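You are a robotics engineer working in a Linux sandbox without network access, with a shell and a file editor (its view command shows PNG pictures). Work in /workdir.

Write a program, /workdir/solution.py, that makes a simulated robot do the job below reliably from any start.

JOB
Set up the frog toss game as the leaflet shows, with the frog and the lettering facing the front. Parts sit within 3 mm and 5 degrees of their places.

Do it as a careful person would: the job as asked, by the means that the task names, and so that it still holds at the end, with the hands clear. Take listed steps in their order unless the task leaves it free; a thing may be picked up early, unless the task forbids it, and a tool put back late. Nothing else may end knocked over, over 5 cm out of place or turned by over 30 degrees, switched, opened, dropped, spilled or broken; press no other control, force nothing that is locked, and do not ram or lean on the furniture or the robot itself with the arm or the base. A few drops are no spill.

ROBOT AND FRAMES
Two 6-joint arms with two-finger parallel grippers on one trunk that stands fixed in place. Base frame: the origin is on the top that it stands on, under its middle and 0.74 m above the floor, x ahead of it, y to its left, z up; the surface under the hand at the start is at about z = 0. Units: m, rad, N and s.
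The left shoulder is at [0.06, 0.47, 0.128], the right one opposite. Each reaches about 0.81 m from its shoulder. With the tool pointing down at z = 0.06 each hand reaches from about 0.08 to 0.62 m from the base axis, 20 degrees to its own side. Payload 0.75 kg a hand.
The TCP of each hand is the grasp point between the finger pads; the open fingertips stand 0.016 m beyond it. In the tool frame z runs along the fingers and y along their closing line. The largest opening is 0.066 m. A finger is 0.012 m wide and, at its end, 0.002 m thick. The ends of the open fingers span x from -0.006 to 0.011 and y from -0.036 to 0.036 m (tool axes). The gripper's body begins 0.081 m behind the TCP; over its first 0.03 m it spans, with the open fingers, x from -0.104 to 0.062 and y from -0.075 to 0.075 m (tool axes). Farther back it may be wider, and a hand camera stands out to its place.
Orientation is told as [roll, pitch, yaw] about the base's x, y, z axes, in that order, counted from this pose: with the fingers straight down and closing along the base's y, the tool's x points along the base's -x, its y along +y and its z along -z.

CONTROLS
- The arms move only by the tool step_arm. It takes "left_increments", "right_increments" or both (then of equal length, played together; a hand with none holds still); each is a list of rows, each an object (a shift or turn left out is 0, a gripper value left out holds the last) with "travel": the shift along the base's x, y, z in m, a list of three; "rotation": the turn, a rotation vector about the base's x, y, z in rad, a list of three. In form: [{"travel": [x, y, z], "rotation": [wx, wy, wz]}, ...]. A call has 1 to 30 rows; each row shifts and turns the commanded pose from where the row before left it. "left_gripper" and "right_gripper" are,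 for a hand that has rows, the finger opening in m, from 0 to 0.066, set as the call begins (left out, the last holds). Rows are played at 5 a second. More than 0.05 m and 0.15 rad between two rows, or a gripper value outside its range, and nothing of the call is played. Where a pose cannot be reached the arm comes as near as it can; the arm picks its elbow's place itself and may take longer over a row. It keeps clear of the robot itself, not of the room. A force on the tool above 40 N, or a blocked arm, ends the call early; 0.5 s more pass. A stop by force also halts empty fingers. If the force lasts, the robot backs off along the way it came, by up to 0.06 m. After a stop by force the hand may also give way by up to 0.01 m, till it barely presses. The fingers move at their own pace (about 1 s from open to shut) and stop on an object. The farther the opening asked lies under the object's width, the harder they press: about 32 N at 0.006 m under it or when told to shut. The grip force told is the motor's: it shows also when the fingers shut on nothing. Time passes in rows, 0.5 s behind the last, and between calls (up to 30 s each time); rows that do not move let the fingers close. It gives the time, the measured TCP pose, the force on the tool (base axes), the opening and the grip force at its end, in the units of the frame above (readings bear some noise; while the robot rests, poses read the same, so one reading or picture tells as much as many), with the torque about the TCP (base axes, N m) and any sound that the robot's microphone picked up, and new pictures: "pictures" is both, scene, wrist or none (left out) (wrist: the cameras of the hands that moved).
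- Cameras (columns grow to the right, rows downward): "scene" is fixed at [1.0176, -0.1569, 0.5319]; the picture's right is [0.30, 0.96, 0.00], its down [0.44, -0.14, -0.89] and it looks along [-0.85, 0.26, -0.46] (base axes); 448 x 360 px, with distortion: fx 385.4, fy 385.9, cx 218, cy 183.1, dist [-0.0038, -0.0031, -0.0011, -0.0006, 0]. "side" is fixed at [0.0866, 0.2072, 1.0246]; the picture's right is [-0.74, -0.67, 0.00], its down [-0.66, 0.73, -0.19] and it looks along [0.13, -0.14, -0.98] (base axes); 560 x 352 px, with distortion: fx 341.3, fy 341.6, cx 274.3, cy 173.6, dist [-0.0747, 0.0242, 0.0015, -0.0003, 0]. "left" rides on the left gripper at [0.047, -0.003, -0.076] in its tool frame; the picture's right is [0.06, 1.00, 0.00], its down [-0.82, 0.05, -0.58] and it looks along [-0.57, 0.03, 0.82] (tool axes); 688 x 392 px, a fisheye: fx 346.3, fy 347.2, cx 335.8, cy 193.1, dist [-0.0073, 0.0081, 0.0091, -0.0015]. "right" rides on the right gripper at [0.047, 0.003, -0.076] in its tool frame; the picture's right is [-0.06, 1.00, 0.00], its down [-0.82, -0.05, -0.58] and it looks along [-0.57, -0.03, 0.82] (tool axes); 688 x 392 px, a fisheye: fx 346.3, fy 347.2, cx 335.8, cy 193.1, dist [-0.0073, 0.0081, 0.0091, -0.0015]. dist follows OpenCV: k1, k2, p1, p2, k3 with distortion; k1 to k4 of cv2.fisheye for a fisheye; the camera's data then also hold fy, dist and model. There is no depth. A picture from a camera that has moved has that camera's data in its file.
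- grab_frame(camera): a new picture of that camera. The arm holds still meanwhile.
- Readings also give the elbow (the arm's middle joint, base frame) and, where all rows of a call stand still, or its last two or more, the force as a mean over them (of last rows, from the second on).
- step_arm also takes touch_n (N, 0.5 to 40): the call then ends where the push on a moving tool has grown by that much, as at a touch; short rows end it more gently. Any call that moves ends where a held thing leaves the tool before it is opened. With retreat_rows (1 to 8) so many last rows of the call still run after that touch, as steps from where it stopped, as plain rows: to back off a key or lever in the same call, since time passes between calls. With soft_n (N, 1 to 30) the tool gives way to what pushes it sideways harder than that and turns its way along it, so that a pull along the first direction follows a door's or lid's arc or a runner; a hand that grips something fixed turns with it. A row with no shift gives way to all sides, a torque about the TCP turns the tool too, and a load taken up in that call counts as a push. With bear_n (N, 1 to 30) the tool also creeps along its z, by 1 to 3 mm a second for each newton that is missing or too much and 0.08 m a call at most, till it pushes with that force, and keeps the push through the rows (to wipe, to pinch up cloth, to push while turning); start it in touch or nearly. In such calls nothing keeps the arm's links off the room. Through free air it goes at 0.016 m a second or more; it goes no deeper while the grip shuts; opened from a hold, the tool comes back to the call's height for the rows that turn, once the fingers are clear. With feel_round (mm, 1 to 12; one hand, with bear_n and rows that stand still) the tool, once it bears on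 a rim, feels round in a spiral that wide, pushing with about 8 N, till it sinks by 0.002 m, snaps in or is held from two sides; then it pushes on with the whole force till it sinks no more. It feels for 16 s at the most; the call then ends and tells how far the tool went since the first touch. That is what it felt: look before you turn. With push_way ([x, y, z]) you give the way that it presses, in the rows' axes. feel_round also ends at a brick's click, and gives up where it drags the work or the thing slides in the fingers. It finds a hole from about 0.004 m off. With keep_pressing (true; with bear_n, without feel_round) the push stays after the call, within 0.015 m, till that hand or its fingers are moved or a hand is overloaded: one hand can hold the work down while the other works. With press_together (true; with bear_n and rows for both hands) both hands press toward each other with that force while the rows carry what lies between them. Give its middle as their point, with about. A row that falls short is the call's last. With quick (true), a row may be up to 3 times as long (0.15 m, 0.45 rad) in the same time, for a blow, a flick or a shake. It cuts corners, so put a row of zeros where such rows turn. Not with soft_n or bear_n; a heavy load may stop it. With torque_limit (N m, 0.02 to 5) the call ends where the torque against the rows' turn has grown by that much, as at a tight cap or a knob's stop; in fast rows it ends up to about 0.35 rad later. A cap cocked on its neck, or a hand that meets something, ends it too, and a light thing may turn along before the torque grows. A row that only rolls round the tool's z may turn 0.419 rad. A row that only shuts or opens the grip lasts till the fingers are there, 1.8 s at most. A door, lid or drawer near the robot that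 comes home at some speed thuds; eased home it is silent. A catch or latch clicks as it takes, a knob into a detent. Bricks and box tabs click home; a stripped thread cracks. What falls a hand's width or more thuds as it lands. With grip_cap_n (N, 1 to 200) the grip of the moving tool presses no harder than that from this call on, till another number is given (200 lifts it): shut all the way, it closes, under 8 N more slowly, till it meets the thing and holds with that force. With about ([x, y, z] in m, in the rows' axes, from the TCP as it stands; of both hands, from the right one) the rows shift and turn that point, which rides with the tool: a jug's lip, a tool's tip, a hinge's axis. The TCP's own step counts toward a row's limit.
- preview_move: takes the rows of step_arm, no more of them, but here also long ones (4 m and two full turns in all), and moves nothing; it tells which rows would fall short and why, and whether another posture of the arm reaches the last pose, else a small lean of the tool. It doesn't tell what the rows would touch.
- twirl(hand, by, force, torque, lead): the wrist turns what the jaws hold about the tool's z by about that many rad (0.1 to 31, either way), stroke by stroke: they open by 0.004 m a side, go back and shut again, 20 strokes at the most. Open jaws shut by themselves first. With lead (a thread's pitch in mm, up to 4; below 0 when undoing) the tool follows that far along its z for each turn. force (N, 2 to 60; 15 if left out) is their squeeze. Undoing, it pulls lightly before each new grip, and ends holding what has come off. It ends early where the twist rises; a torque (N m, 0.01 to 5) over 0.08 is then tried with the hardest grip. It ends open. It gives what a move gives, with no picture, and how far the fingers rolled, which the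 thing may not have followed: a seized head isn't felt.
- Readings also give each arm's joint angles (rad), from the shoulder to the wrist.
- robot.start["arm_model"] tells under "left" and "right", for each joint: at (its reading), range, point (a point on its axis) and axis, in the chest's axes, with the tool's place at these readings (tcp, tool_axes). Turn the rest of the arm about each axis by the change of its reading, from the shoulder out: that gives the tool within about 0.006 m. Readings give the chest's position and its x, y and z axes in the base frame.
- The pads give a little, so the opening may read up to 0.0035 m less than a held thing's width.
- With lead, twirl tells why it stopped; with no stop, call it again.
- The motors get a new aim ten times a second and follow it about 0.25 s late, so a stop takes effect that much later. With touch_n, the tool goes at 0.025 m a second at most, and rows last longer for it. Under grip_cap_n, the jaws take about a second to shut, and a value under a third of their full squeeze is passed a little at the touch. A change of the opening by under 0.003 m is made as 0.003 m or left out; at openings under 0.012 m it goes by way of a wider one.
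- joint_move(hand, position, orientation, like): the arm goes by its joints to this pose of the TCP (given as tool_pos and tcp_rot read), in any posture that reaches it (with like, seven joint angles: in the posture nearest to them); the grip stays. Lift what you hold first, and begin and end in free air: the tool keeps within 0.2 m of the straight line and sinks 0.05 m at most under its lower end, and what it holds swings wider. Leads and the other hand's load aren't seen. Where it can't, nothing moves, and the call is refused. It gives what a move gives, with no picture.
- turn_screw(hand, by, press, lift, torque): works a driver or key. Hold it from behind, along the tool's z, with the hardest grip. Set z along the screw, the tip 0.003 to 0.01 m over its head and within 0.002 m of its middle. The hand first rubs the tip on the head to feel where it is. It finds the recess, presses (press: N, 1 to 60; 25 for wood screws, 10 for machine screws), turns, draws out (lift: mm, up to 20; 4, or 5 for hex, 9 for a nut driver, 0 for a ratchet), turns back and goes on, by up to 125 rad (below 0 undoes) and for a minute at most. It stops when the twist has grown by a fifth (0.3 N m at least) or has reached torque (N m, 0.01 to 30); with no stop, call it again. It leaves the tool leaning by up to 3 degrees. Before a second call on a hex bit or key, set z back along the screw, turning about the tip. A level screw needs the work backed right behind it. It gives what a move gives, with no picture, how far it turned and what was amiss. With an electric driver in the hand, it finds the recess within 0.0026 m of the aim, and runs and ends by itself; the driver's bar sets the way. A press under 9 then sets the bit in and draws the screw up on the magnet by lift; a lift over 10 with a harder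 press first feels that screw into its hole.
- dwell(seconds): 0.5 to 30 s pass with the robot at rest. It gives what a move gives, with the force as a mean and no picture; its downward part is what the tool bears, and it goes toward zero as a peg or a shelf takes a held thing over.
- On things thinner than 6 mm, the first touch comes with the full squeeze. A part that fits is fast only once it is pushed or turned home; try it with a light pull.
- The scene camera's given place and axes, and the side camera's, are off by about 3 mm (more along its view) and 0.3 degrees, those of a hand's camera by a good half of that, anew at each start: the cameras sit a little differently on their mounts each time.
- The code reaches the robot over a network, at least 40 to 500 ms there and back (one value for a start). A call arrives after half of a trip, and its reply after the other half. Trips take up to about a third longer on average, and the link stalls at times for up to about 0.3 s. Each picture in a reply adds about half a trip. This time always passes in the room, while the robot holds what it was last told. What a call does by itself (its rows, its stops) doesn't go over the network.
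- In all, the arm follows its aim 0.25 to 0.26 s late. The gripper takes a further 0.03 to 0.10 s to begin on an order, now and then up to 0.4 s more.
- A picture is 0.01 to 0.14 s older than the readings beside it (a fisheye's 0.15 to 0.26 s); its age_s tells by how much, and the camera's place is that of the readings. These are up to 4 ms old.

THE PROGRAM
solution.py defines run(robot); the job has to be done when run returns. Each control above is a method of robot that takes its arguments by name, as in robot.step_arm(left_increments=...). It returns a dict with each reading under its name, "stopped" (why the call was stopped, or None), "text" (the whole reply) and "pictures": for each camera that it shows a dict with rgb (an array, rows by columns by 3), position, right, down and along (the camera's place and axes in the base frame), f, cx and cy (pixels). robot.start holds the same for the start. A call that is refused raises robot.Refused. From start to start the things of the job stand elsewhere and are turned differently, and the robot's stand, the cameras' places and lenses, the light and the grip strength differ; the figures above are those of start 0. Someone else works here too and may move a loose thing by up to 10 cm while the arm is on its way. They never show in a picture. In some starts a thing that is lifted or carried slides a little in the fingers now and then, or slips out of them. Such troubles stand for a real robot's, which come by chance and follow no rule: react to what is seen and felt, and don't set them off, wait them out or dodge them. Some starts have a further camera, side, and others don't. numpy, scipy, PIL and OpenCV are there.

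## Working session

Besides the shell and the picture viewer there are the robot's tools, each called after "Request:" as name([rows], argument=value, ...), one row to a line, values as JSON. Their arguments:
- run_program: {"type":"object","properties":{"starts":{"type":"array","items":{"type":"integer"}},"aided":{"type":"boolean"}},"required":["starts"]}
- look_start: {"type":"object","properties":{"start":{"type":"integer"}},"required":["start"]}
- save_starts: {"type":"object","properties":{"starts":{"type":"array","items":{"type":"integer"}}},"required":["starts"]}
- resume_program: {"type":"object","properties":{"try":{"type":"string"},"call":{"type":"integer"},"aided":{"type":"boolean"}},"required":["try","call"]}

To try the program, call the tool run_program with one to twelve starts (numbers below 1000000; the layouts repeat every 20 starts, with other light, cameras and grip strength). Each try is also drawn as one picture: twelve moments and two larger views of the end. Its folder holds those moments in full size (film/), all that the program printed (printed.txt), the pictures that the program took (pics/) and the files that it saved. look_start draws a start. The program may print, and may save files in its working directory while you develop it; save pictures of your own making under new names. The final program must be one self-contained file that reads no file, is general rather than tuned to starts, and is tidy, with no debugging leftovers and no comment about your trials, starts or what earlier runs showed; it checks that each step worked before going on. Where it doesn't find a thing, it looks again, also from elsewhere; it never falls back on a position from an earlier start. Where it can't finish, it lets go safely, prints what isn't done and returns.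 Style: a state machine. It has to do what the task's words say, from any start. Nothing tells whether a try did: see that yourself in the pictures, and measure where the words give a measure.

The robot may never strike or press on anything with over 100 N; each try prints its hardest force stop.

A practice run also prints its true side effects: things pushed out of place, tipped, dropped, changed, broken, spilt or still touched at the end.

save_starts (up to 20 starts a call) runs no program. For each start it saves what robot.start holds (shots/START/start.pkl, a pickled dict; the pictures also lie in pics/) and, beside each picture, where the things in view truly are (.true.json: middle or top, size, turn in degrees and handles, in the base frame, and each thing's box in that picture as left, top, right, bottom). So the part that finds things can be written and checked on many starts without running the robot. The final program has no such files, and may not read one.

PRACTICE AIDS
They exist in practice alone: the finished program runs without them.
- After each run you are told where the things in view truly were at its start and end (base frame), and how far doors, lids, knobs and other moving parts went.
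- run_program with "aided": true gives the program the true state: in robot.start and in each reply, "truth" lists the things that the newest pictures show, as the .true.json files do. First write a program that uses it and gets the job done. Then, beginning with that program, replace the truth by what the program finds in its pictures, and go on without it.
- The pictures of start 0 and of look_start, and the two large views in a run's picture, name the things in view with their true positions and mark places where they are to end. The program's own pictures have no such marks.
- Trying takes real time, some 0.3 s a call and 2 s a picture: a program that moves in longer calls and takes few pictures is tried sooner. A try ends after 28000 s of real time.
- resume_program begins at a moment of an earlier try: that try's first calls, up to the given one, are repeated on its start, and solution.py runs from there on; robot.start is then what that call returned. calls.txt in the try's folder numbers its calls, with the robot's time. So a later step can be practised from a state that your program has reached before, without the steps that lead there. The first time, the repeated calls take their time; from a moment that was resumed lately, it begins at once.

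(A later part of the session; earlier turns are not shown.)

```bash
cd /workdir && cat src/fit.py src/shapes.py
```

```text
# ---------------------------------------------------------------- fitting shapes to pictures

def greenness(colour):
    return np.log(colour + 6.0) @ np.float32([-0.5, 1, -0.5])


def likeness(colour, paint):
    """How much colours (..., 3) look like a paint, from 0 to 1."""
    r, g, b = (colour[..., k] + 6.0 for k in range(3))
    if paint == GREEN:
        v = (np.log(g / r) - 0.15) / 0.3 * (g > b)
    elif paint == RED:
        v = (np.log(r / np.maximum(g, b)) - 0.3) / 0.5
    elif paint == BLUE:
        v = (np.minimum(np.log(b / r) / 2, np.log(b / g)) - 0.12) / 0.2
    elif paint == YELLOW:
        v = (np.log(np.minimum(r, g) / b) - 0.2) / 0.35
    else:
        v = np.log(170 / np.maximum(np.maximum(r, g), b)) / 0.8
    return np.clip(v, 0, 1)


def likeness_map(image, paint, pixel):
    """The same for a picture with pixels of a size in m; white and steel are told by their surroundings."""
    def shape(picture, how, size):
        return cv2.morphologyEx(picture, how, np.ones((int(size / pixel) | 1,) * 2))

    light = np.log(image.min(-1) + 10)
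    if paint == STEEL:
        return np.clip(shape(light, cv2.MORPH_BLACKHAT, 0.014) / 0.45, 0, 1)
    if paint == WHITE:
        pale = [shape(shape(picture, cv2.MORPH_CLOSE, 0.012), cv2.MORPH_TOPHAT, 0.055) for picture in (light, -greenness(image))]
        return np.clip(pale[0] / 0.4 + pale[1] / 0.1, 0, 1)
    return likeness(image, paint)


def contrast(inside, outside, paint):
    """How much a change of colour looks like leaving a paint, from 0 to 1."""
    if paint == GREEN:
        strength = [np.maximum(c @ np.float32([-0.75, 1, -0.25]), 8) for c in (inside, outside)]
        return np.clip(np.log(strength[0] / strength[1]) / 0.6, 0, 1)
    if paint in (WHITE, STEEL, MINT):
        lighter = np.log((inside.min(-1) + 10) / (outside.min(-1) + 10)) / 0.2
        greener = (greenness(inside) - greenness(outside)) / 0.05
        return np.clip(np.maximum(-lighter if paint == STEEL else lighter, greener if paint == MINT else -greener), 0, 1)
    if paint == PLAIN:
        return np.clip(norm(inside - outside) / 30, 0, 1)
    return np.clip(1.5 * (likeness(inside, paint) - likeness(outside, paint)), 0, 1)


class View:
    """A picture with its camera's pose, that pose's covariance, and the solids that may hide things in it."""

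    def __init__(self, rgb, lens, camera, blind):
        self.rgb = None if rgb is None else cv2.GaussianBlur(rgb.astype(np.float32), (0, 0), 0.7)
        self.lens, self.camera, self.blind = lens, camera, blind
        self.doubt = spread(0.001, 0.004)
        self.room = {}

    def pixels(self, P):
        return self.lens.pixels((P - self.camera[:3, 3]) @ self.camera[:3, :3])

    def shows(self, uv):
        """Which pixels lie in the picture and off the camera's own fingers."""
        x, y = np.round(uv[..., 0]).astype(int), np.round(uv[..., 1]).astype(int)
        return ~self.blind[y.clip(0, self.lens.height - 1), x.clip(0, self.lens.width - 1)]

    def first_hit(self, P, things):
        """Along the sight lines through points: how far the first of the things is, and its paint."""
        eye = self.camera[:3, 3]
        rays = unit(P - eye)
        far, paint = np.full(len(P), np.inf), np.full(len(P), -1)
        for body, T in things:
            d, p = body.first_hit(apply(inv(T), eye), rays @ T[:3, :3])
            paint = np.where(d < far, p, paint)
            far = np.minimum(far, d)
        return far, paint

    def others(self, skip):
        return [thing for name, thing in self.room.items() if name not in skip]

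    def sees(self, P, skip=(), slack=0.002):
        """Which points have a free line of sight."""
        seen = self.shows(self.pixels(P))
        Q = P[seen]
        seen[seen] = self.first_hit(Q, self.others(skip))[0] > norm(Q - self.camera[:3, 3]) - slack
        return seen


def spread(shift, turn):
    """Covariance of a pose from its standard deviations (one number each, or three)."""
    return np.diag(np.r_[np.ones(3) * shift, np.ones(3) * turn] ** 2)


def expected_edges(view, body, T, name, creases):
    """The edges of a body that a view should show: points (body axes), image normals and paints."""
    eye = apply(inv(T), view.camera[:3, 3])
    P, out, paint, crease = body.outline(eye)
    marked = np.zeros(len(P), bool)
    if body.marks is not None and eye[2] > body.marks[0][0, 2]:
        Q, normal = body.marks
        side = unit(np.cross(np.cross(normal, UP), Q - eye))
        side *= np.sign(np.sum(side * normal, 1))[:, None]
        P, out = np.vstack([P, Q]), np.vstack([out, side])
        paint, crease = np.r_[paint, np.full(len(Q), body.paints[0])], np.r_[crease, np.zeros(len(Q), bool)]
        marked = np.r_[marked, np.ones(len(Q), bool)]
    W, out = apply(T, P), out @ T[:3, :3].T
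    keep = view.shows(view.pixels(W)) & (W[:, 2] > -0.002) & (creases | ~crease)
    P, W, out, paint, crease, marked = (a[keep] for a in (P, W, out, paint, crease, marked))
    far = norm(W - view.camera[:3, 3])
    pixel = (far / view.lens.f[0])[:, None] * out
    own, behind = view.first_hit(W + 0.5 * pixel, [(body, T)])
    keep = marked | np.where(crease, own > far - 0.0015, own > far + 0.001)
    if creases:
        inner = view.first_hit(W - 0.5 * pixel, [(body, T)])[0]
        keep &= ~crease | (np.minimum(own, inner) > far - 0.0015) & (body.distance(P) > -1e-5)
    others = view.others([name])
    if others:
        beside, beyond = view.first_hit(W + 3 * pixel, others)
        keep &= (beside > far - 0.004) & (view.first_hit(W - 2 * pixel, others)[0] > far - 0.001)
        behind = np.where(np.isfinite(own), behind, beyond)
    paint = np.where(~marked & (crease | (behind == paint)), PLAIN, paint)
    keep &= creases | (paint != PLAIN)
    return P[keep], unit(view.pixels(W + pixel) - view.pixels(W))[keep], paint[keep]


def find_edges(view, uv, normal, paint, reach):
    """Along each normal: the offset of the likeliest edge, in pixels, and its weight (0 if there is none)."""
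    s = np.arange(-reach - 2, reach + 2.1, 0.5)
    line = uv[:, None] + s[None, :, None] * normal[:, None]
    colour = sample(view.rgb, line)
    clear = view.shows(line)
    slope = norm(colour[:, 4:-2] - colour[:, 2:-4])
    before, here, after = slope[:, :-2], slope[:, 1:-1], slope[:, 2:]
    weight = np.zeros(here.shape, np.float32)
    for p in np.unique(paint):
        weight[paint == p] = contrast(colour[paint == p, :-8], colour[paint == p, 8:], p)
    weight *= (here >= before) & (here > after) & (here > 3) & clear[:, :-8] & clear[:, 8:]
    weight *= np.sqrt(np.minimum(here / 15, 1))
    s = s[4:-4]
    weight[paint == PLAIN] *= np.abs(s) <= 2.5
    best = np.argmax(weight * np.exp(-0.5 * (s / (0.8 * reach)) ** 2), axis=1)
    k = np.arange(len(uv))
    a, b, c = before[k, best], here[k, best], after[k, best]
    offset = s[best] + 0.25 * np.clip((a - c) / np.minimum(a - 2 * b + c, -1e-6), -1, 1)
    return offset, np.where(weight[k, best] > 0.2, weight[k, best], 0)


class Fit:
    """The result of fitting a body: its pose, the cameras' poses, covariances and how well edges matched."""

    def __init__(self, T, cameras, covariance, matched, expected):
        self.T, self.cameras, self.covariance = T, cameras, covariance
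        self.matched, self.expected = np.array(matched), np.array(expected)
        self.share = self.matched.sum() / max(self.expected.sum(), 1)

    def good(self, share=0.55, count=25):
        return self.share >= share and self.matched.sum() >= count


def fit(body, T, doubt, views, name=None, reaches=(12, 8, 5, 3, 3)):
    """Move a body (prior T, covariance doubt) and the cameras until the outlines lie on the pictures' edges."""
    priors = [T] + [v.camera for v in views]
    poses = list(priors)
    n = 6 * len(priors)
    firm = np.zeros((n, n))
    for k, C in enumerate([doubt] + [v.doubt for v in views]):
        firm[6 * k:6 * k + 6, 6 * k:6 * k + 6] = np.linalg.inv(C)
    for reach in reaches:
        seen = []
        for view, camera in zip(views, poses[1:]):
            view.camera = camera
            P, normal, paint = expected_edges(view, body, poses[0], name, reach <= 3)
            uv = view.pixels(apply(poses[0], P))
            offset, weight = find_edges(view, uv, normal, paint, reach)
            weight = weight * np.where(paint == PLAIN, 0.4, 1) * min(1, 150 / max(1, np.count_nonzero(weight)))
            seen.append((P, normal, uv + normal * offset[:, None], weight, paint != PLAIN))
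        for _ in range(3):
            H, b = firm.copy(), -firm @ np.concatenate([twist(A, B) for A, B in zip(poses, priors)])
            matched, expected = [], []
            for k, (view, (P, normal, target, weight, painted)) in enumerate(zip(views, seen), 1):
                view.camera = poses[k]
                W = apply(poses[0], P)
                uv = view.pixels(W)
                miss = np.sum((target - uv) * normal, 1)
                G = np.stack([np.sum((view.pixels(W + 1e-5 * e) - uv) * normal, 1) / 1e-5 for e in np.eye(3)], 1)
                J = np.hstack([G, np.cross(W - poses[0][:3, 3], G), -G, -np.cross(W - poses[k][:3, 3], G)])
                w = weight / (1 + (miss / (reach / 4)) ** 2) / (0.3 * reach) ** 2
                at = np.r_[0:6, 6 * k:6 * k + 6]
                H[np.ix_(at, at)] += J.T @ (J * w[:, None])
                b[at] += J.T @ (w * miss)
                matched.append(np.count_nonzero(painted & (weight > 0) & (np.abs(miss) < 1.5)))
                expected.append(np.count_nonzero(painted))
            step = np.linalg.solve(H, b).reshape(-1, 6)
            poses = [moved(A, d[:3], d[3:]) for A, d in zip(poses, step)]
    for view, camera in zip(views, priors[1:]):
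        view.camera = camera
    return Fit(poses[0], poses[1:], np.linalg.inv(H), matched, expected)


# ---------------------------------------------------------------- the things of the job

DESK = np.array([(0.02, -0.52), (0.68, 0.56)])
TOP = 0.062


def table_body():
    """The game table, with its origin in the middle of its top and its front toward -y."""
    slots = [(0, 45, 14.2, 14.2)]
    rings = [(0, -48)]
    for s in (-1, 1):
        slots += [(28 * s, -48, 6.2, 12.2), (53.75 * s, -48, 5.8, 12.2), (102.25 * s, -48, 5.8, 12.2),
                  (70 * s, 104, 30.2, 9.2), (126 * s, 60, 9.2, 25.2), (126 * s, -60, 9.2, 25.2)]
        rings += [(74 * s, 45), (78 * s, -48)]
    marks = [(x + 18.8 * np.cos(a), y + 18.8 * np.sin(a), -np.cos(a), -np.sin(a))
             for x, y in rings for a in np.arange(28) * np.pi / 14]
    for x, y, w, l in slots:
        for s in (-1, 1):
            marks += [(x + s * w / 2, y + t * l, -s, 0) for t in np.linspace(-0.3, 0.3, 2 + int(l / 6))]
            marks += [(x + t * w, y + s * l / 2, 0, -s) for t in np.linspace(-0.3, 0.3, 2 + int(w / 6))]
    marks = np.array(marks)
    hulls = [(GREEN, box((-140, 140), (-120, 120), (-16, 0))), (PLAIN, box((-140, 140), (-120, 120), (-62, -16)))]
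    table = Body(hulls, marks=(np.c_[marks[:, :2] / 1000, np.zeros(len(marks))], np.c_[marks[:, 2:], np.zeros(len(marks))]), step=0.008)
    x, y = grid(np.arange(-138, 140, 4), np.arange(-118, 120, 4))
    top = np.stack([x, y, 0 * x], 1)
    table.cloth = top[norm(top[:, None, :2] - rings).min(1) > 20] / 1000
    return table


def finger_hulls(opening):
    hulls = []
    for s in (-1, 1):
        blade = np.array([(9.83, 0, 16), (9.83, 1.22, 16), (0.09, -0.3, 16), (0.09, 1.22, 16), (21.28, 5.5, -39), (21.28, 23, -39),
                          (-26.1, 6.9, -56), (-26.1, 25, -56)]) / 1000
        root = plate([(21.28, -40.1), (27.94, -46), (28.2, -51), (25.43, -56), (19, -59), (0, -59), (0, -45)], (7.2, 25.15))
        slide = box((-26, 19), (8.2, 27.2), (-81, -55))
        hulls += [(DARK, (c + [0, opening / 2, 0]) * [1, s, 1]) for c in (blade, root, slide)]
    return hulls


TABLE = table_body()


def frog_body():
    """Origin under the middle of its plate; it faces -y."""
    hulls = [(YELLOW, box((-22.3, 22.3), (-23.4, 23.4), (0, 7.1))), (YELLOW, peg(0, 0, 14, 14, 18, 1, 3)),
             (PLAIN, rod((0, -13.9, 33), (0, -13.9, 45), 11.7, 10))]
    blobs = [egg(YELLOW, (0, 2.3, 24.5), (16.9, 24.2, 16.2), -0.745), egg(YELLOW, (0, -15.8, 33.3), (16.2, 16.3, 4.5), 0.08),
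             egg(YELLOW, (0, -12.9, 44.1), (16.2, 16.3, 5.3), -0.44)]
    for s in (-1, 1):
        hulls.append((YELLOW, rod((14.2 * s, -8.5, 25), (16.2 * s, -17.5, 7), 4.2, 6)))
        blobs += [egg(YELLOW, (9 * s, -9.9, 49.6), (4.3, 4.3, 4.3)), egg(YELLOW, (14.4 * s, 8.9, 15.3), (8.3, 14.4, 8.3), -0.34)]
    return Body(hulls, blobs)


def stand_body():
    """Origin under the middle of its frame; the posts stand along x."""
    hulls = []
    for s in (-1, 1):
        hulls += [(BLUE, box((21 * s, 30.9 * s), (-25.9, 25.9), (0, 3.9))), (BLUE, box((-21, 21), (19.7 * s, 25.9 * s), (0, 3.9))),
                  (BLUE, box((25.1 * s, 30.9 * s), (-9, 9), (3.9, 33.5))), (PLAIN, peg(28 * s, 0, 6, 12, 14, 1, 3))]
        for t in (-1, 1):
            tine = [(3, 33.5), (3, 42.5), (5, 45.8), (9, 45.8), (9, 33.5)]
            hulls.append((BLUE, np.array([(s * x, t * y, z) for x in (25.1, 30.9) for y, z in tine]) / 1000))
    return Body(hulls)


def wheel_body():
    """Origin in its middle; the axle lies along x."""
    paddles = [(WHITE, box((-20, 20), (-19, 19), (-1, 1)) @ Rx(a)) for a in (np.pi / 4, -np.pi / 4)]
    return Body(paddles + [(STEEL, rod((-23, 0, 0), (23, 0, 0), 4.5, 12)), (STEEL, rod((-36, 0, 0), (36, 0, 0), 2.4, 12))])


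def hoop_body():
    """Origin midway between its feet, which stand along x."""
    hulls = [(YELLOW, plate([(r * np.cos(a), 15.9 + r * np.sin(a)) for r in (20.1, 28) for a in np.radians([k, k + 30])], (-7, 7)))
             for k in range(0, 180, 30)]
    for s in (-1, 1):
        hulls += [(YELLOW, box((20.1 * s, 28 * s), (-7, 7), (0, 15.9))), (PLAIN, peg(24.25 * s, 0, 5.5, 12, 14, 1, 3))]
    return Body(hulls)


def wall_body(top, tab, length):
    """Origin on the lower edge midway between the tabs; the lettering faces -y, a side wall's tall end +x."""
    outline = [(top[0][0], 0), (top[-1][0], 0)] + top
    return Body([(RED, plate(outline, (-4.5, 4.5)))] + [(YELLOW, peg(s * tab, 0, length, 9, 17, 0.01, 3)) for s in (-1, 1)], step=0.003)


FROG, STAND, WHEEL, HOOP = frog_body(), stand_body(), wheel_body(), hoop_body()
SIDE = wall_body([(-105, 35), (99, 89)], 60, 25)
BACK = wall_body([(32.75 * k, 130 - 2.2 * k * k) for k in range(-4, 5)], 70, 30)


def board_body():
    hulls = [box((-85, 85), (-135, 135), (0, 9)), box((-62.5, -22.5), (70, 110), (9, 29))]
    for s in (-1, 1):
        hulls.append(box((-76, -9), (17.3 * s, 25.7 * s), (9, 25)))
        hulls += [box((13, 72), (y + 6.7 * s, y + 12.4 * s), (9, 21)) for y in (5, 90)]
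    return Body([(MINT, h) for h in hulls], step=0.005)


def rack_body():
    hulls = [box((-75, 75), (-145, 145), (0, 9))]
    hulls += [box((x + 5.5 * s, x + 11.5 * s), (-90, 90), (9, 41)) for x in (-50, 0, 50) for s in (-1, 1)]
    return Body([(MINT, h) for h in hulls], step=0.006)


BOARD, RACK = board_body(), rack_body()
LEAFLET = Body([(PRINT, np.array([(x, y, z) for x in (-210, 210) for y, z in ((-96.5, 0), (96.5, 0), (57, 265))]) / 1000)], step=0.01)
def leaflet_pictures():
    """The green and the red of the leaflet's pictures, as points on its face."""
    u, w = grid(np.arange(-200, 200, 5), np.arange(0, 260, 5))
    P = (np.outer(u, (1, 0, 0)) + np.outer(w, (0, 0.5, 0.866)) + (-5, -100, 0)) / 1000

    def ovals(*rows):
        return np.any([np.hypot((u - a) / c, (w - b) / d) < 1 for a, b, c, d in rows], axis=0)

    return [(GREEN, P[ovals((-147, 202, 38, 22), (52, 67, 30, 16), (156, 67, 44, 38))]),
            (RED, P[ovals((-135, 93, 30, 12), (60, 99, 30, 14))])]


UNSEEN = Body([(PLAIN, box((130, 600), (-600, 600), (0, 180))), (PLAIN, box((-100, 130), (-330, 330), (0, 180))),
               (PLAIN, plate([(430, 0), (570, 290), (800, 290), (800, 0)], (-260, 440)))])
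PALM = [(DARK, h) for h in (
    box((-22, 22), (-76, 76), (-100, -76)), box((-38, 40), (-40, 40), (-102, -94)), box((-30, 30), (-30, 30), (-215, -96)),
    box((42, 62), (-9, 9), (-94, -75)), box((22, 50), (-6, 6), (-98, -88)),
    plate([(-68, -138), (-108, -118), (-99, -95), (-58, -116)], (-22, 22)), plate([(-30, -116), (-30, -136), (-68, -138), (-60, -116)], (-14, 14)))]
UPPER_ARM = Body([(DARK, rod((0, 0, 0), (0, 0, 306), 50))])
FORE_ARM = Body([(DARK, rod((0, 0, -20), (0, 0, 335), 42))])
ARM_BASE = Body([(DARK, rod((0, 0, -128), (0, 0, 20), 70)), (DARK, rod((0, 0, -128), (0, 0, -110), 110))])
POLE = Body([(PLAIN, np.vstack([rod((0, 0, 0), (0, 0, 60), 50), rod((-60, 0, 700), (-60, 0, 701), 60)]))])


@lru_cache(None)
def hand_body(millimetres):
    """Fingers and palm at an opening."""
    return Body(finger_hulls(millimetres / 1000) + PALM)


@lru_cache(None)
def finger_points():
    """Points that cover the shut finger on the +y side, closer together toward its tip."""
    finger = Body(finger_hulls(0)[3:])
    fine, coarse = finger.skin(0.005), finger.skin(0.012)
    return np.vstack([fine[fine[:, 2] > -0.02], coarse[coarse[:, 2] <= -0.02]])


@lru_cache(None)
def palm_points():
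    return Body(PALM).skin(0.02)


def hand_points(opening):
    finger = finger_points() + [0, opening / 2, 0]
    return np.vstack([finger, finger * [1, -1, 1], palm_points()])
```

```bash
cd /workdir && cat src/search.py src/arm.py src/room.py
```

```text
# ---------------------------------------------------------------- searching pictures for shapes

def explained(eye, P, far, hit, paint):
    """Which sight lines through P, meeting a known thing's paint hit after far, could show a paint without it being there."""
    if paint in (WHITE, STEEL):
        return (hit != GREEN) & (eye[2] + np.minimum(far, 2) * unit(P - eye)[:, 2] > 0.0095)
    return np.isin(hit, (paint, PRINT))


class Patch:
    """Part of a view, redrawn round a point: how much each pixel speaks for a paint, and how far one sees there."""

    def __init__(self, view, centre, radius, pixel, paint, skip):
        eye = view.camera[:3, 3]
        self.size = n = int(2 * radius / pixel)
        along = unit(centre - eye)
        u, w = across(along)
        b, a = grid(*[(np.arange(2 * n) + 0.5 - n) * pixel / 2] * 2)
        P = (centre + a[:, None] * u + b[:, None] * w).reshape(2 * n, 2 * n, 3)
        uv = view.pixels(P)
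        evidence = (likeness_map(sample(view.rgb, uv), paint, pixel / 2) - 0.4) * view.shows(uv)
        self.evidence = cv2.resize(evidence.astype(np.float32), (n, n), interpolation=cv2.INTER_AREA).ravel()
        P = cv2.resize(P, (n, n), interpolation=cv2.INTER_AREA).reshape(-1, 3)
        far, paints = view.first_hit(P, view.others(skip))
        self.evidence[cv2.dilate(np.uint8(explained(eye, P, far, paints, paint)).reshape(n, n), np.ones((3, 3))).ravel() > 0] = 0
        self.depth = np.float32(far * (unit(P - eye) @ along) + 0.004)
        axes = np.array([u, w, along])
        axes[:2] = axes[:2] * norm(centre - eye) / pixel + along * n / 2
        self.projection = np.c_[axes, -axes @ eye]

    def scores(self, points, T):
        """For each pose: the evidence in the pixels that the points cover."""
        n, points = self.size, np.c_[points, np.ones(len(points))].T.astype(np.float32)
        scores = []
        for some in np.array_split(T, len(T) * points.shape[1] // 200000 + 1):
            x, y, depth = ((self.projection @ some).astype(np.float32) @ points).transpose(1, 0, 2)
            depth = np.maximum(depth, 1e-3)
            x, y = x / depth, y / depth
            inside = (x >= 0) & (x < n) & (y >= 0) & (y < n)
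            pixel = (y.astype(np.int32) * n + x.astype(np.int32)) * inside
            pixel *= depth < self.depth[pixel]
            covered = np.zeros((len(some), n * n), np.float32)
            covered.ravel()[pixel + np.arange(len(some))[:, None] * n * n] = 1
            scores.append(covered[:, 1:] @ self.evidence[1:])
        return np.concatenate(scores)


def search(layers, seeds, sway, views, pixel, skip=(), twins=(np.eye(4),), count=6, breadth=1200):
    """Climb from seed poses to the distinct poses where the layers (paint, points) best cover their paints.

    sway is the size of the first random steps: three shifts and three turns about the layers' middle.
    """
    random = np.random.default_rng(0)
    points = np.vstack([P for _, P in layers])
    middle = points.mean(0)
    reach = norm(points - middle).max()
    centres = apply(seeds, middle)
    radius = reach + norm(centres - centres.mean(0)).max() + 3 * max(sway[:3])
    patches = [(Patch(view, centres.mean(0), radius, pixel, paint, skip), P - middle) for view in views for paint, P in layers]

    def rate(T):
        return sum(patch.scores(P, T) for patch, P in patches)

    T = seeds @ pose(middle)
    score = rate(T)
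    for scale, lines in zip(0.75 ** np.arange(9), np.geomspace(breadth // 8, 2 * count, 9).astype(int)):
        keep = distinct(T, np.argsort(-score), lines, twins, 0.35 * reach, 0.35)
        T, score = T[keep], score[keep]
        steps = random.normal(size=(len(T), int(breadth * scale / len(T)) + 1, 6)) * sway * scale
        steps *= random.uniform(0.2, 1, steps.shape[:2] + (1,))
        tries = moved(np.repeat(T, steps.shape[1], 0), *np.hsplit(steps.reshape(-1, 6), 2))
        rated = rate(tries).reshape(len(T), -1)
        best = np.arange(len(T)) * rated.shape[1] + rated.argmax(1)
        T = np.where((rated.max(1) > score)[:, None, None], tries[best], T)
        score = np.maximum(score, rated.max(1))
    keep = distinct(T, np.argsort(-score), count, twins, 0.35 * reach, 0.35)
    return T[keep] @ pose(-middle), score[keep] * pixel ** 2 / len(views)


def distinct(T, order, count, twins, shift, turn):
    """The first poses in an order that differ from all earlier ones by more than a shift or a turn."""
    keep, left = [], np.asarray(order)
    while len(left) and len(keep) < count:
        keep.append(left[0])
        turned = np.min([angle(T[left], T[left[0]] @ twin) for twin in twins], axis=0)
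        left = left[(norm(T[left, :3, 3] - T[left[0], :3, 3]) > shift) | (turned > turn)]
    return keep


def spots(views, paint, heights, skip=()):
    """Places over the desk where the views agree on a paint that nothing known explains, the clearest first."""
    step = 0.004
    x, y = np.arange(DESK[0, 0], DESK[1, 0], step), np.arange(DESK[0, 1], DESK[1, 1], step)
    found = []
    for height in heights:
        P = np.stack(grid(x, y, [height]), 1)
        pixels = [view.pixels(P) for view in views]
        seen = np.array([view.shows(uv) for view, uv in zip(views, pixels)])
        shown = np.array([likeness_map(sample(view.rgb, uv).reshape(len(x), len(y), 3), paint, step).ravel() > 0.5
                          for view, uv in zip(views, pixels)])
        seen &= np.sum(shown & seen, 0) > 0.2 * np.sum(seen, 0)
        for view, free in zip(views, seen):
            eye, Q = view.camera[:3, 3], P[free]
            far, hit = view.first_hit(Q, view.others(skip))
            landing = (eye + (Q - eye) * eye[2] / max(eye[2] - height, 1e-3))[:, :2]
            on_desk = np.all((landing > DESK[0]) & (landing < DESK[1]), 1)
            free[free] = (far > norm(Q - eye)) & ~explained(eye, Q, far, hit, paint) & (hit != RED) & (on_desk | np.isfinite(far))
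        vote = np.sum(shown & seen, 0) / (np.sum(seen, 0) + 1)
        mask = np.uint8(vote > 0.4).reshape(len(x), len(y))
        labels = (cv2.connectedComponents(cv2.dilate(mask, np.ones((3, 3))))[1] * mask).ravel()
        found += [(np.sum(vote[labels == k] ** 3), P[labels == k].mean(0)) for k in np.flatnonzero(np.bincount(labels) > 3) if k]
    places = []
    for _, place in sorted(found, key=lambda spot: -spot[0]):
        if all(norm(place[:2] - other[:2]) > 0.035 for other in places):
            places.append(place)
    return places


# ---------------------------------------------------------------- the arms

WIDE = 0.066


class Trouble(Exception):
    """A step did not work; the state machine decides how to go on."""


class NoWay(Trouble):
    """A move could not be planned, so nothing has moved."""


class Arm:
    """One arm: its readings, its calibration, and what it was last told."""

    LOW = np.array([-2.6, -1.6, 0.47, -2.2, 0.3, -2.9])
    HIGH = np.array([2.6, 1.1, 2.9, 2.2, 2.08, 2.9])
    LEVER = np.array([0.5, 0.5, 0.4, 0.2, 0.25, 0.12])
    # A joint comes to rest off its aim: by sag per N m of weight, and by friction against its motion.
    SAG = np.array([0, 3.2, 2.3, 12, 8, 0]) / 1000
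    FRICTION = np.array([5.5, 2.2, 4.5, 3, 2.7, 5]) / 1000
    FRICTION_UNDER_LOAD = np.array([0, 1.8, 1.2, 0, 0, 0]) / 1000

    def __init__(self, side, start):
        self.side = side
        self.signs = np.array([-1, 1, 1, -1, 1, -1]) if side == "left" else np.ones(6)
        self.shoulder = np.add(start["chest position"], start["arm_model"][side]["point"][1])
        self.base = self.drawn_base = pose(self.shoulder)
        self.offset, self.trim, self.way = np.zeros(6), np.zeros(6), np.zeros(6)
        self.load, self.grasp = None, None
        self.read(start)
        self.lose_aim()
        picture = start["pictures"][side]
        self.lens = Lens(picture)
        self.mount = inv(self.told(start)) @ camera_pose(picture)
        self._blinds = {}

    def told(self, reply):
        turn = Rotation.from_euler("xyz", reply[self.side + "_tcp_rot"]).as_matrix()
        return pose(reply[self.side + "_tool_pos"], turn @ TOOL_DOWN)

    def read(self, reply):
        joints = np.delete(reply[self.side + "_joint angles"], 2) * self.signs
        solved = inverse(self.drawn_base, self.told(reply))
        self.reading = (joints + solved) / 2 if np.abs(joints - solved).max() < 0.01 else joints
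        self.opening = reply[self.side + "_opening"]
        self.force = np.array(reply[self.side + "_wrist_force"])

    def lose_aim(self):
        """After a stop the controller takes the measured pose as its aim."""
        self.aim, self.goal, self.aim_known = self.reading.copy(), self.q, False

    @property
    def q(self):
        return self.reading + self.offset

    @property
    def tool(self):
        return self.at(self.q)

    def at(self, q):
        return forward(self.base, q)[0]

    def as_drawn(self, q):
        """The tool pose as the controller reckons it."""
        return forward(self.drawn_base, q)[0]

    def solve(self, T):
        return inverse(self.base, T)

    def slack(self, q):
        """How far joint angles are from a limit or a singular posture, in rad; below 0 they won't do."""
        wrist = forward(np.eye(4), q)[1][..., 3, :2]
        return np.minimum(np.minimum(q - self.LOW, self.HIGH - q).min(-1), 5 * (norm(wrist) - 0.11))

    def aim_for(self, q, way):
        """What to command so that the joints, each moving the given way, come to rest at q."""
        weight = gravity(q)
        friction = self.FRICTION + self.FRICTION_UNDER_LOAD * np.abs(weight)
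        return q - self.offset + self.trim - self.SAG * weight + friction * way

    def rows(self, path):
        """Rows of step_arm that take the joints through a path."""
        rows, here = [], self.q
        for q in path:
            step = q - here
            self.way = np.where(np.abs(step) > 2e-5, np.clip(step / 0.0015, -1, 1), self.way)
            aim = self.aim_for(q, self.way)
            change = twist(self.as_drawn(aim), self.as_drawn(self.aim))
            n = int(max(norm(change[:3]) / 0.046, norm(change[3:]) / 0.14)) + 1
            rows += [{"travel": (change[:3] / n).tolist(), "rotation": (change[3:] / n).tolist()}] * n
            self.aim, self.goal, here = aim, q, q
        return rows

    def link_points(self, q):
        """Points along the middle of the forearm and the outer half of the upper arm."""
        points = forward(self.base, q)[1]
        shoulder, elbow, wrist = (points[..., k, None, :] for k in (1, 2, 3))
        t = np.linspace(0, 1, 8)[:, None]
        return np.concatenate([elbow + (shoulder - elbow) * t / 2, elbow + (wrist - elbow) * t * 1.08], -2)

    def solids(self, q=None, opening=None):
        """The arm as bodies with their poses."""
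        T, points, _ = forward(self.base, self.q if q is None else q)
        solids = {self.side + " hand": (hand_body(round(1000 * (self.opening if opening is None else opening))), T)}
        for name, body, a, b in (("upper arm", UPPER_ARM, points[1], points[2]), ("forearm", FORE_ARM, points[2], points[3])):
            solids[f"{self.side} {name}"] = body, pose(a, np.stack([*across(b - a), unit(b - a)], 1))
        return solids

    def blind(self, opening=None):
        """The pixels of this hand's camera that its own fingers cover, or the picture's rim if opening is below 0."""
        key = round(1000 * (self.opening if opening is None else opening))
        if key not in self._blinds:
            mask = np.ones((self.lens.height, self.lens.width), np.uint8)
            mask[1:-1, 1:-1] = 0
            for _, corners in finger_hulls(key / 1000) if key >= 0 else ():
                edges = np.vstack([np.linspace(a, b, 6) for a, b in combinations(corners, 2)])
                uv = self.lens.pixels(apply(inv(self.mount), edges))
                cv2.fillConvexPoly(mask, cv2.convexHull(uv.round().astype(np.int32)), 1)
            self._blinds[key] = cv2.dilate(mask, np.ones((7, 7), np.uint8)) > 0
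        return self._blinds[key]

    def find_mount(self, pictures):
        """Learn how the camera sits on the hand from where the open fingers show in its pictures."""
        lifted, found = pose(UP), []
        fingers = Body(finger_hulls(self.opening))
        for rgb in pictures:
            view = View(rgb, self.lens, lifted @ self.mount, self.blind(-1))
            view.doubt = spread(0.0017, 0.003)
            result = fit(fingers, lifted, spread(1e-5, 1e-5), [view], reaches=(16, 10, 6, 4, 4))
            if result.good():
                found.append(twist(result.cameras[0], view.camera))
        if found:
            change = np.median(found, axis=0)
            self.mount, self._blinds = moved(self.mount, change[:3], change[3:]), {}


def timed(arm, corners, pace):
    """A path through joint-space corners cut into rows, slowing at each corner; pace is a row's length in m."""
    path = []
    for a, b in zip(corners, corners[1:]):
        T = arm.at(np.linspace(a, b, 13))
        steps = np.maximum(norm(np.diff(T[:, :3, 3], axis=0)), 0.3 * angle(T[1:], T[:-1]))
        length = np.r_[0, np.cumsum(np.maximum(steps, 0.2 * np.abs(b - a).max() / 12) + 1e-9)]
        n = int(length[-1] / pace) + 3
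        speed = np.minimum(np.minimum(np.arange(n) + 1, n - np.arange(n)), 3)
        shares = np.interp(np.cumsum(speed) / speed.sum() * length[-1], length, np.linspace(0, 1, 13))
        path += [a + (b - a) * share for share in shares]
    return path


# ---------------------------------------------------------------- the room, and ways through it

class Thing:
    """Something on the desk. A part also has a place on the table, and turns that leave it looking the same."""

    def __init__(self, name, body, place=None, twins=()):
        self.name, self.body, self.place = name, body, place
        self.twins = [np.eye(4)] + [pose(R=R) for R in twins]
        self.paint = body.paints[0]
        self.T = None
        self.doubt = spread(0.003, 0.03)

    @property
    def points(self):
        return self.body.skin(0.007 if self.body.radius < 0.08 else 0.016)

    @property
    def centre(self):
        return apply(self.T, self.body.middle)


def gaps(P, solids, desk=True, reach=0.06):
    """For each set of points in P (sets, points, 3): how near it comes to the solids, at most reach."""
    gap = np.minimum(P[..., 2].min(1), reach) if desk else np.full(len(P), reach)
    middle = (P.min(1) + P.max(1)) / 2
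    radius = norm(P.max(1) - middle)
    for body, T in solids:
        back = inv(T)
        centre = apply(back, middle)
        sets = np.flatnonzero(norm(centre - centre.clip(body.low, body.high)) < radius + reach)
        local = P[sets] @ back[:3, :3].T + back[:3, 3]
        near = np.all((local > body.low - reach) & (local < body.high + reach), -1)
        if near.any():
            d = np.full(near.shape, reach)
            d[near] = body.distance(local[near])
            gap[sets] = np.minimum(gap[sets], d.min(1))
    return gap


class Room:
    """What is known to stand where, and which postures and ways of the arms are free."""

    def __init__(self, arms, things):
        self.arms = arms
        self.things = {thing.name: thing for thing in things}
        self.fixed = {"pole": (POLE, pose()), **{arm.side + " base": (ARM_BASE, pose(arm.shoulder)) for arm in arms}}
        self.fixed["unseen"] = UNSEEN, pose()
        self.random = np.random.default_rng(0)

    def other(self, arm):
        return self.arms[arm is self.arms[0]]

    def solids(self, skip=()):
        known = {t.name: (t.body, t.T) for t in self.things.values() if t.T is not None and t not in skip}
        return {**self.fixed, **known}

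    def obstacles(self, arm, skip=(), alone=False):
        """What an arm must keep off; alone leaves out the other arm and its load, which can make way."""
        other = self.other(arm)
        solids = self.solids((*skip, arm.load, other.load if alone else None))
        return list(solids.values()) + ([] if alone else list(other.solids().values()))

    def gap(self, arm, Q, opening=None, skip=(), alone=False, loaded=True):
        """How near the arm, with what it holds, comes to anything at each of the postures Q."""
        Q = np.atleast_2d(Q)
        points = hand_points(arm.opening if opening is None else opening)
        if loaded and arm.load:
            points = np.vstack([points, apply(inv(arm.grasp), arm.load.points)])
        obstacles = self.obstacles(arm, skip, alone)
        hand = gaps(apply(arm.at(Q), points), obstacles)
        links = gaps(arm.link_points(Q), [s for s in obstacles if s is not self.fixed[arm.side + " base"]], reach=0.1)
        return np.minimum(hand, links - 0.04)

    def route(self, arm, goal, margin=0.025, tries=150):
        """Joint-space corners of a free way to a posture, or None."""
        ends = np.array([arm.goal, goal])
        tools = arm.at(ends)
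        end_gaps = self.gap(arm, ends)
        if end_gaps[1] < 0.002:
            return None

        def free(Q):
            away = norm(arm.at(Q)[:, None, :3, 3] - tools[:, :3, 3])
            needed = np.minimum(margin, (end_gaps - 0.002 + 0.2 * away).min(1))
            return (self.gap(arm, Q) >= needed) & (arm.slack(Q) > min(0, arm.slack(ends).min()) - 0.02)

        def toward(a, b):
            """How far the straight way from a to b is free: b itself, a posture short of it, or None."""
            Q = np.linspace(a, b, int(np.abs((b - a) * arm.LEVER).sum() / 0.02) + 2)
            for first in range(1, len(Q), 12):
                blocked = first + np.flatnonzero(~free(Q[first:first + 12]))
                if len(blocked):
                    return Q[blocked[0] - 2] if blocked[0] > 2 else None
            return b

        def grow(tree, q):
            branch = min(tree, key=lambda branch: norm((branch[-1] - q) * arm.LEVER))
            end = toward(branch[-1], q)
            if end is not None:
                tree.append(branch + [end])
            return end

        def straighten(way):
            kept = [0]
            while kept[-1] < len(way) - 1:
                kept.append(next((k for k in range(len(way) - 1, kept[-1] + 1, -1)
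                                  if toward(way[kept[-1]], way[k]) is way[k]), kept[-1] + 1))
            return [way[k] for k in kept]

        if toward(ends[0], goal) is goal:
            return list(ends)
        # Two trees of free ways grow from the ends, first up and back, then at random, until they meet.
        trees = [[[q]] for q in ends]
        stops = [arm.solve(moved(T, lift * way)) for lift in (0.06, 0.13) for T in tools for way in (UP, -T[:3, 2])]
        for k in range(tries):
            one = k // 2 % 2
            mix = ends[0] + (ends[1] - ends[0]) * self.random.uniform(0, 1, 6)
            if k < len(stops):
                q = stops[k]
            elif k % 2:
                q = arm.solve(moved(arm.at(mix), self.random.uniform((-0.08, -0.08, 0), (0.05, 0.08, 0.2))))
            else:
                q = (mix if k % 3 else ends[one]) + self.random.normal(size=6) * 0.08 / arm.LEVER
            end = grow(trees[one], q)
            if end is not None and grow(trees[1 - one], end) is end:
                way = straighten(trees[0][-1] + trees[1][-1][-2::-1])
                return straighten([p for a, b in zip(way, way[1:]) for p in (a, (a + b) / 2)] + way[-1:])
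        return None

    def viewpoints(self, arm, points, distances, liking, skip=(), alone=False, count=6, dip=0.35):
        """Postures from which the open hand's camera sees the points, the best first.

        liking rates the directions toward the camera and the postures. The points lie dip rad off the fingers' line.
        """
        centre = points.mean(0)
        far, turn, rise, spin = grid(distances, np.arange(16) * np.pi / 8, np.radians([20, 32, 45, 58, 72, 86]),
                                     np.arange(12) * np.pi / 6)
        R = Rz(turn) @ Ry(rise - np.pi / 2) @ Rz(spin) @ TOOL_DOWN
        toward = -R[:, :, 2]
        R = R @ Ry(dip)
        T = pose(centre + toward * far[:, None] - R @ arm.mount[:3, 3], R)
        Q = arm.solve(T)
        score = (liking(toward, Q) - 0.25 * norm((Q - arm.goal) * arm.LEVER) - 1.5 * (far - min(distances))
                 - 0.5 * np.maximum(0.15 - arm.slack(Q), 0))
        order = np.argsort(-score)
        order = order[(arm.slack(Q[order]) > 0.02) & (T[order, 2, 3] > 0.06)]
        view = View(None, arm.lens, None, arm.blind(WIDE))
        view.room = dict(enumerate(s for s in self.obstacles(arm, skip, alone) if s[0] is not UNSEEN))
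        rated = []
        for batch in np.array_split(order, len(order) // 60 + 1):
            if len(batch) == 0 or len(rated) >= count and sorted(rated)[-count][0] > score[batch[0]]:
                break
            for k, gap in zip(batch, self.gap(arm, Q[batch], WIDE, alone=alone)):
                view.camera = T[k] @ arm.mount
                seen = view.sees(points).mean() if gap > 0.022 else 0
                if seen > 0.3:
                    rated.append((score[k] + 2.5 * (seen - 1) - 10 * max(0.04 - gap, 0), k))
        return [Q[k] for _, k in sorted(rated, reverse=True)[:count]]
```

```bash
cd /workdir && cat src/rig.py src/survey.py src/x_collect.py
```

```text
# ---------------------------------------------------------------- moving and looking

class Rig:
    """Drives the arms and takes pictures, and keeps the room up to date."""

    def __init__(self, robot, things):
        self.robot = robot
        self.arms = [Arm(side, robot.start) for side in ("left", "right")]
        self.room = Room(self.arms, things)

    def read(self, reply):
        for arm in self.arms:
            arm.read(reply)
            if arm.load:
                arm.load.T = arm.tool @ inv(arm.grasp)

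    def view(self, arm, rgb):
        """A picture of a hand's camera, taken as the arms now stand."""
        view = View(rgb, arm.lens, arm.tool @ arm.mount, arm.blind())
        view.arm, view.reading = arm, arm.reading
        view.robot = self.room.other(arm).solids()
        return self.furnish(view)

    def furnish(self, view):
        """Tell a view where things are now known to stand."""
        view.room = {**self.room.solids(), **view.robot}
        view.room.pop("unseen", None)
        return view

    def take_aim(self, arm):
        """Make the controller's aim known again; the hand has to be in free air."""
        aim = arm.aim_for(arm.q, 0)
        T = arm.as_drawn(aim)
        try:
            self.read(self.robot.joint_move(
                hand=arm.side, position=T[:3, 3].tolist(), like=np.insert(aim * arm.signs, 2, 0).tolist(),
                orientation=Rotation.from_matrix(T[:3, :3] @ TOOL_DOWN).as_euler("xyz").tolist()))
            arm.aim = aim
        except self.robot.Refused:
            pass
        arm.aim_known = True

    def drive(self, paths, grips=None, rest=0, look=False, **options):
        """Play joint paths {arm: postures}, set openings {arm: m}; with look, return each moved hand's view."""
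        rows = {arm: arm.rows(path) for arm, path in paths.items()}
        n = max(1, max(map(len, rows.values())) + rest + 2 * look)
        rows = {arm: r + [{}] * (n - len(r)) for arm, r in rows.items()}
        calls = np.array_split(np.arange(n), (n + 29) // 30)
        for call in calls:
            order = {arm.side + "_increments": [r[k] for k in call] for arm, r in rows.items()}
            order.update({arm.side + "_gripper": float(opening) for arm, opening in (grips or {}).items()})
            if look and call is calls[-1]:
                order["pictures"] = "wrist"
            reply = self.robot.step_arm(**order, **options)
            self.read(reply)
            if reply["stopped"] or "out of reach" in reply["text"]:
                for arm in paths:
                    arm.lose_aim()
                raise Trouble(reply["stopped"] or "a pose was out of reach")
        return [self.view(arm, reply["pictures"][arm.side]["rgb"]) for arm in paths] if look else None

    def look(self, arm):
        return self.view(arm, self.robot.grab_frame(camera=arm.side)["pictures"][arm.side]["rgb"])

    def rest_posture(self, arm):
        side = np.sign(arm.shoulder[1])
        return arm.solve(pose((0.25, 0.4 * side, 0.3), Rz(-0.3 * side) @ TOOL_DOWN))

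    def path(self, arm, goal):
        """Rows' postures of a free way to a goal; an empty other hand makes way if it has to."""
        corners = self.room.route(arm, goal)
        other = self.room.other(arm)
        if corners is None and not other.load and norm(other.goal - self.rest_posture(other)) > 0.01:
            way_out = self.room.route(other, self.rest_posture(other))
            if way_out is not None:
                self.drive({other: timed(other, way_out, 0.04)})
                corners = self.room.route(arm, goal)
        if corners is None:
            corners = self.room.route(arm, goal, margin=0.012)
        if corners is None:
            raise NoWay(f"no free way for the {arm.side} hand")
        return timed(arm, corners, 0.03 if arm.load else 0.04)

    def go(self, arm, goal, opening=None, look=False):
        """Travel through free air; the fingers go to an opening on the way."""
        if not arm.aim_known and self.room.gap(arm, arm.q)[0] > 0.02:
            self.take_aim(arm)
        was = arm.opening
        arm.opening = max(was, opening or 0)
        try:
            path = self.path(arm, goal)
        finally:
            arm.opening = was
        arm.trim *= 0.5
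        views = self.drive({arm: path}, None if opening is None else {arm: opening}, look=look)
        return views[0] if look else None

    def observe(self, arm, points, distances, liking, skip=()):
        """Go where the open hand's camera sees some points well; its view, or None if it can't get there."""
        for q in self.room.viewpoints(arm, points, distances, liking, skip, alone=not self.room.other(arm).load):
            try:
                return self.go(arm, q, WIDE, look=True)
            except NoWay:
                continue
        return None

    def park(self, arm):
        if norm(arm.goal - self.rest_posture(arm)) > 0.01:
            self.go(arm, self.rest_posture(arm))

    def line(self, arm, T, pace=0.008, **options):
        """Move the tool straight to a pose."""
        start = arm.at(arm.goal)
        change = twist(T, start)
        n = int(max(norm(change[:3]), 0.2 * norm(change[3:])) / pace) + 1
        path = arm.solve(between(start, T, np.arange(1, n + 1) / n))
        if arm.slack(path).min() < -0.09 or np.abs(np.diff([arm.goal, *path], axis=0)).max() > 0.4:
            raise NoWay(f"the {arm.side} hand can't move straight there")
        return self.drive({arm: path}, **options)

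    def settle(self, arm, T, tolerance, point=(0, 0, 0), tries=6):
        """Nudge the joints until a point of the tool is within a tolerance of where pose T puts it."""
        q = arm.solve(T)
        for attempt in range(tries + 1):
            miss = max(norm(apply(T, point) - apply(arm.tool, point)), 0.08 * angle(T, arm.tool))
            if miss < tolerance or attempt == tries:
                return miss
            arm.trim += 0.6 * np.clip(arm.goal - arm.q, -0.02, 0.02) * np.abs(arm.way)
            self.drive({arm: [q]})


# ---------------------------------------------------------------- calibrating the arms on the game table

class Calibration:
    """Finds, from pictures of the table, its place and how each arm differs from its drawing."""

    PICTURES = 6
    # How far off these may be: the joints' readings, the shoulder's pose, the camera's pose on the hand.
    LEEWAY = np.repeat([0.03, 0.003, 0.0045, 0.0004, 0.002], [6, 3, 3, 3, 3])

    def __init__(self, rig):
        self.rig, self.table = rig, rig.room.things["game table"]
        self.sightings, self.places = [], []
        self.mounts = {}

    def run(self):
        rig = self.rig
        first = {arm: rig.robot.start["pictures"][arm.side]["rgb"] for arm in rig.arms}
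        for arm in rig.arms:
            arm.find_mount([first[arm]])
            self.mounts[arm] = arm.mount
        self.add(rig.view(rig.arms[0], first[rig.arms[0]]))
        for arm in rig.arms:
            rig.take_aim(arm)
        for arm in rig.arms:
            rig.park(rig.room.other(arm))
            self.look_round(arm)

    def look_round(self, arm):
        """Take pictures of the table from postures that differ as much as they can."""
        pictures, used = [], [arm.q]

        def liking(toward, Q):
            novelty = norm((Q[:, None] - used) * [2, 1.5, 1.5, 1, 1, 0.5]).min(1)
            return 0.6 * np.minimum(novelty, 2) + 0.8 * np.minimum(toward[:, 2], 0.8)

        for _ in range(2 * self.PICTURES):
            T = flat(0.3, 0.05, 0, TOP) if self.table.T is None else self.table.T
            points = apply(T, TABLE.cloth[::53] + 0.003 * UP)
            view = self.rig.observe(arm, points, (0.26, 0.32), liking)
            if view is None:
                break
            pictures.append(view.rgb)
            used.append(arm.q)
            self.add(view)
            if sum(s[0] is arm for s in self.sightings) >= self.PICTURES:
                arm.mount = self.mounts[arm]
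                arm.find_mount(pictures)
                self.mounts[arm] = arm.mount
                self.adopt(*self.solve(self.sightings, self.places)[1:])
                return
        raise Trouble(f"the {arm.side} hand did not get to see the game table")

    def add(self, view):
        view.room, view.doubt = view.robot, spread(1e-5, 1e-5)
        found = search_table(view)
        if found is None:
            return
        view.doubt = spread(0.01, 0.03)
        found = fit(TABLE, found, spread(1e-5, 1e-5), [view], reaches=(3, 3))
        weight = np.linalg.cholesky(np.linalg.inv(0.35 * found.covariance[6:, 6:] + spread(0.0003, 0.001))).T
        seen = (view.arm, view.reading, inv(found.T) @ found.cameras[0], weight)
        # The table stands where it stood, unless the picture is much better explained by a new place.
        options = [(self.places + [(*found.T[:2, 3], yaw_of(found.T))], 60)] + [(self.places, 0)] * bool(self.places)
        results = []
        for places, price in options:
            sightings = self.sightings + [(*seen, len(places) - 1)]
            cost, models, places = self.solve(sightings, places)
            results.append((cost + price, sightings, models, places))
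        _, self.sightings, models, places = min(results, key=lambda result: result[0])
        self.adopt(models, places)

    def changed(self, arm, change):
        """Joint offsets, shoulder pose and camera mount."""
        return change[:6], moved(arm.drawn_base, change[6:9], change[9:12]), pose(change[12:15], rot(change[15:])) @ self.mounts[arm]

    def solve(self, sightings, places):
        """The cost, each arm's model and the table's places that fit the sightings best."""
        whose, readings, cameras, weights, where = (np.array(column) for column in zip(*sightings))

        def split(x):
            changes = x[:36].reshape(2, 18) * self.LEEWAY
            return {arm: self.changed(arm, c) for arm, c in zip(self.rig.arms, changes)}, x[36:].reshape(-1, 3) / 100

        def misfit(x):
            models, places = split(x)
            seen = np.array([flat(*place, TOP) for place in places])[where] @ cameras
            reckoned = seen.copy()
            for arm, (offset, base, mount) in models.items():
                reckoned[whose == arm] = forward(base, readings[whose == arm] + offset)[0] @ mount
            return np.r_[x[:36], (weights @ twist(reckoned, seen)[..., None]).ravel()]

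        result = least_squares(misfit, np.r_[np.zeros(36), 100 * np.ravel(places)], xtol=1e-5, ftol=1e-5)
        return (2 * result.cost, *split(result.x))

    def adopt(self, models, places):
        self.places = list(places)
        self.table.T = flat(*places[-1], TOP)
        for arm, model in models.items():
            arm.goal = arm.goal + model[0] - arm.offset
            arm.offset, arm.base, arm.mount = model


def search_table(view):
    """Where a view shows the game table, or None."""
    x, y, yaw = grid(np.arange(0.1, 0.5, 0.04), np.arange(-0.12, 0.26, 0.04), np.arange(24) * np.pi / 12)
    seeds = pose(np.stack([x, y, np.full(len(x), TOP)], 1), Rz(yaw))
    poses, _ = search([(GREEN, TABLE.cloth)], seeds, np.array([0.02, 0.02, 0.012, 0.06, 0.06, 0.12]), [view], 0.007, ["game table"])
    best = max((fit(TABLE, T, spread(0.02, 0.1), [view], "game table") for T in poses), key=lambda f: f.share)
    return best.T if best.good(0.8, 100) else None


def true_pose(t, z):
    return flat(t["centre"][0], t["centre"][1], np.radians(t["yaw"]), z)


class Spy:
    def __init__(self, robot):
        self.robot, self.start, self.Refused = robot, robot.start, robot.Refused
        self.truth = {}
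        self.note(robot.start)

    def note(self, r):
        names = {t["name"] for t in r.get("truth") or []}
        for n in names:
            new = [t for t in r["truth"] if t["name"] == n]
            old = [t for t in self.truth.get(n, []) if all(norm(np.subtract(t["centre"], u["centre"])) > 0.01 for u in new)]
            self.truth[n] = (new + old)[:2 if n in ("hoop", "side wall") else 1]
        self.time = r.get("time")

    def __getattr__(self, name):
        def call(**k):
            r = getattr(self.robot, name)(**k)
            self.note(r)
            return r
        return call


def run(robot):
    import pickle, time, traceback, copy
    robot = Spy(robot)
    things = [Thing("game table", TABLE)]
    rig = Rig(robot, things)
    log = []
    original = rig.view

    def view(arm, rgb):
        v = original(arm, rgb)
        log.append(dict(tag=rig.tag, rgb=rgb, side=arm.side, camera=v.camera, reading=arm.reading, q=[a.q for a in rig.arms],
                        miss=arm.goal - arm.q, truth=copy.deepcopy(robot.truth), time=robot.time))
        return v
    rig.view = view
    rig.tag = "cal"
    try:
        cal = Calibration(rig)
        cal.run()
        print("time", robot.time, "cpu", time.process_time(), "pictures", len(log), "sightings", len(cal.sightings), "places", len(cal.places),
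              "cost", cal.solve(cal.sightings, cal.places)[0])
        print("table error", (1000 * twist(things[0].T, true_pose(robot.truth["game table"][0], TOP))).round(1))
        L, R = rig.arms
        room = rig.room
        top = lambda toward, Q: toward[:, 2]
        rig.tag = "over"
        for arm, (x, y, z), (a, b) in ((R, (0.27, -0.24, 0.02), (0.14, 0.1)), (R, (0.46, -0.22, 0.02), (0.1, 0.12)), (R, (0.58, 0.05, 0.13), (0.05, 0.15)),
                                       (L, (0.58, 0.12, 0.13), (0.05, 0.15)), (L, (0.32, 0.31, 0.06), (0.13, 0.07))):
            P = np.stack(grid(np.linspace(x - a, x + a, 4), np.linspace(y - b, y + b, 4), [z]), 1)
            liking = top if z < 0.1 else lambda toward, Q: 1.5 * toward @ unit([-1, 0, 0.7])
            rig.observe(arm, P, (0.3, 0.36), liking)
        T = robot.truth
        for name, body in (("target board", BOARD), ("wall board", RACK), ("frog game leaflet", LEAFLET)):
            room.things[name] = Thing(name, body)
            room.things[name].T = true_pose(T[name][0], 0)
        for name, body, z in (("side wall", SIDE, 0.026), ("back wall", BACK, 0.026), ("hoop", HOOP, 0.023)):
            for k, t in enumerate(T[name]):
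                thing = room.things[f"{name} {k}"] = Thing(name + str(k), body)
                thing.T = true_pose(t, z)
        for name in ("brass frog", "mill stand", "mill wheel"):
            thing = room.things[name] = Thing(name, Body([(PLAIN, ball(30) * 0.04)]))
            thing.T = pose(T[name][0]["centre"])
        del room.fixed["unseen"]
        for name, far, n in (("brass frog", (0.16, 0.2), 3), ("mill stand", (0.16, 0.2), 3), ("mill wheel", (0.16, 0.2), 2), ("hoop 0", (0.16, 0.2), 2), ("side wall 0", (0.24, 0.28), 2)):
            thing = room.things[name]
            rig.tag = name
            P = thing.centre + ball(20) * (0.02 if "wall" not in name else 0.07) * [1, 1, 0.4] + [0, 0, 0.005]
            arm = min(rig.arms, key=lambda a: norm(a.shoulder - thing.centre))
            used = []
            for _ in range(n):
                liking = lambda toward, Q: np.minimum(toward[:, 2], 0.7) + (1.2 * np.minimum(norm(toward[:, None] - used).min(1), 1.0) if used else 0)
                v = rig.observe(arm, P, far, liking, skip=[thing])
                if v:
                    used.append(unit(v.camera[:3, 3] - thing.centre))
    except Exception:
        print(traceback.format_exc()[-600:])
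    print("time", robot.time, "cpu", time.process_time(), "pictures", len(log))
    pickle.dump(dict(log=log, start={k: v for k, v in robot.start.items()}, base=[a.base for a in rig.arms], offset=[a.offset for a in rig.arms], mount=[a.mount for a in rig.arms], table=things[0].T), open("log.pkl", "wb"))
```

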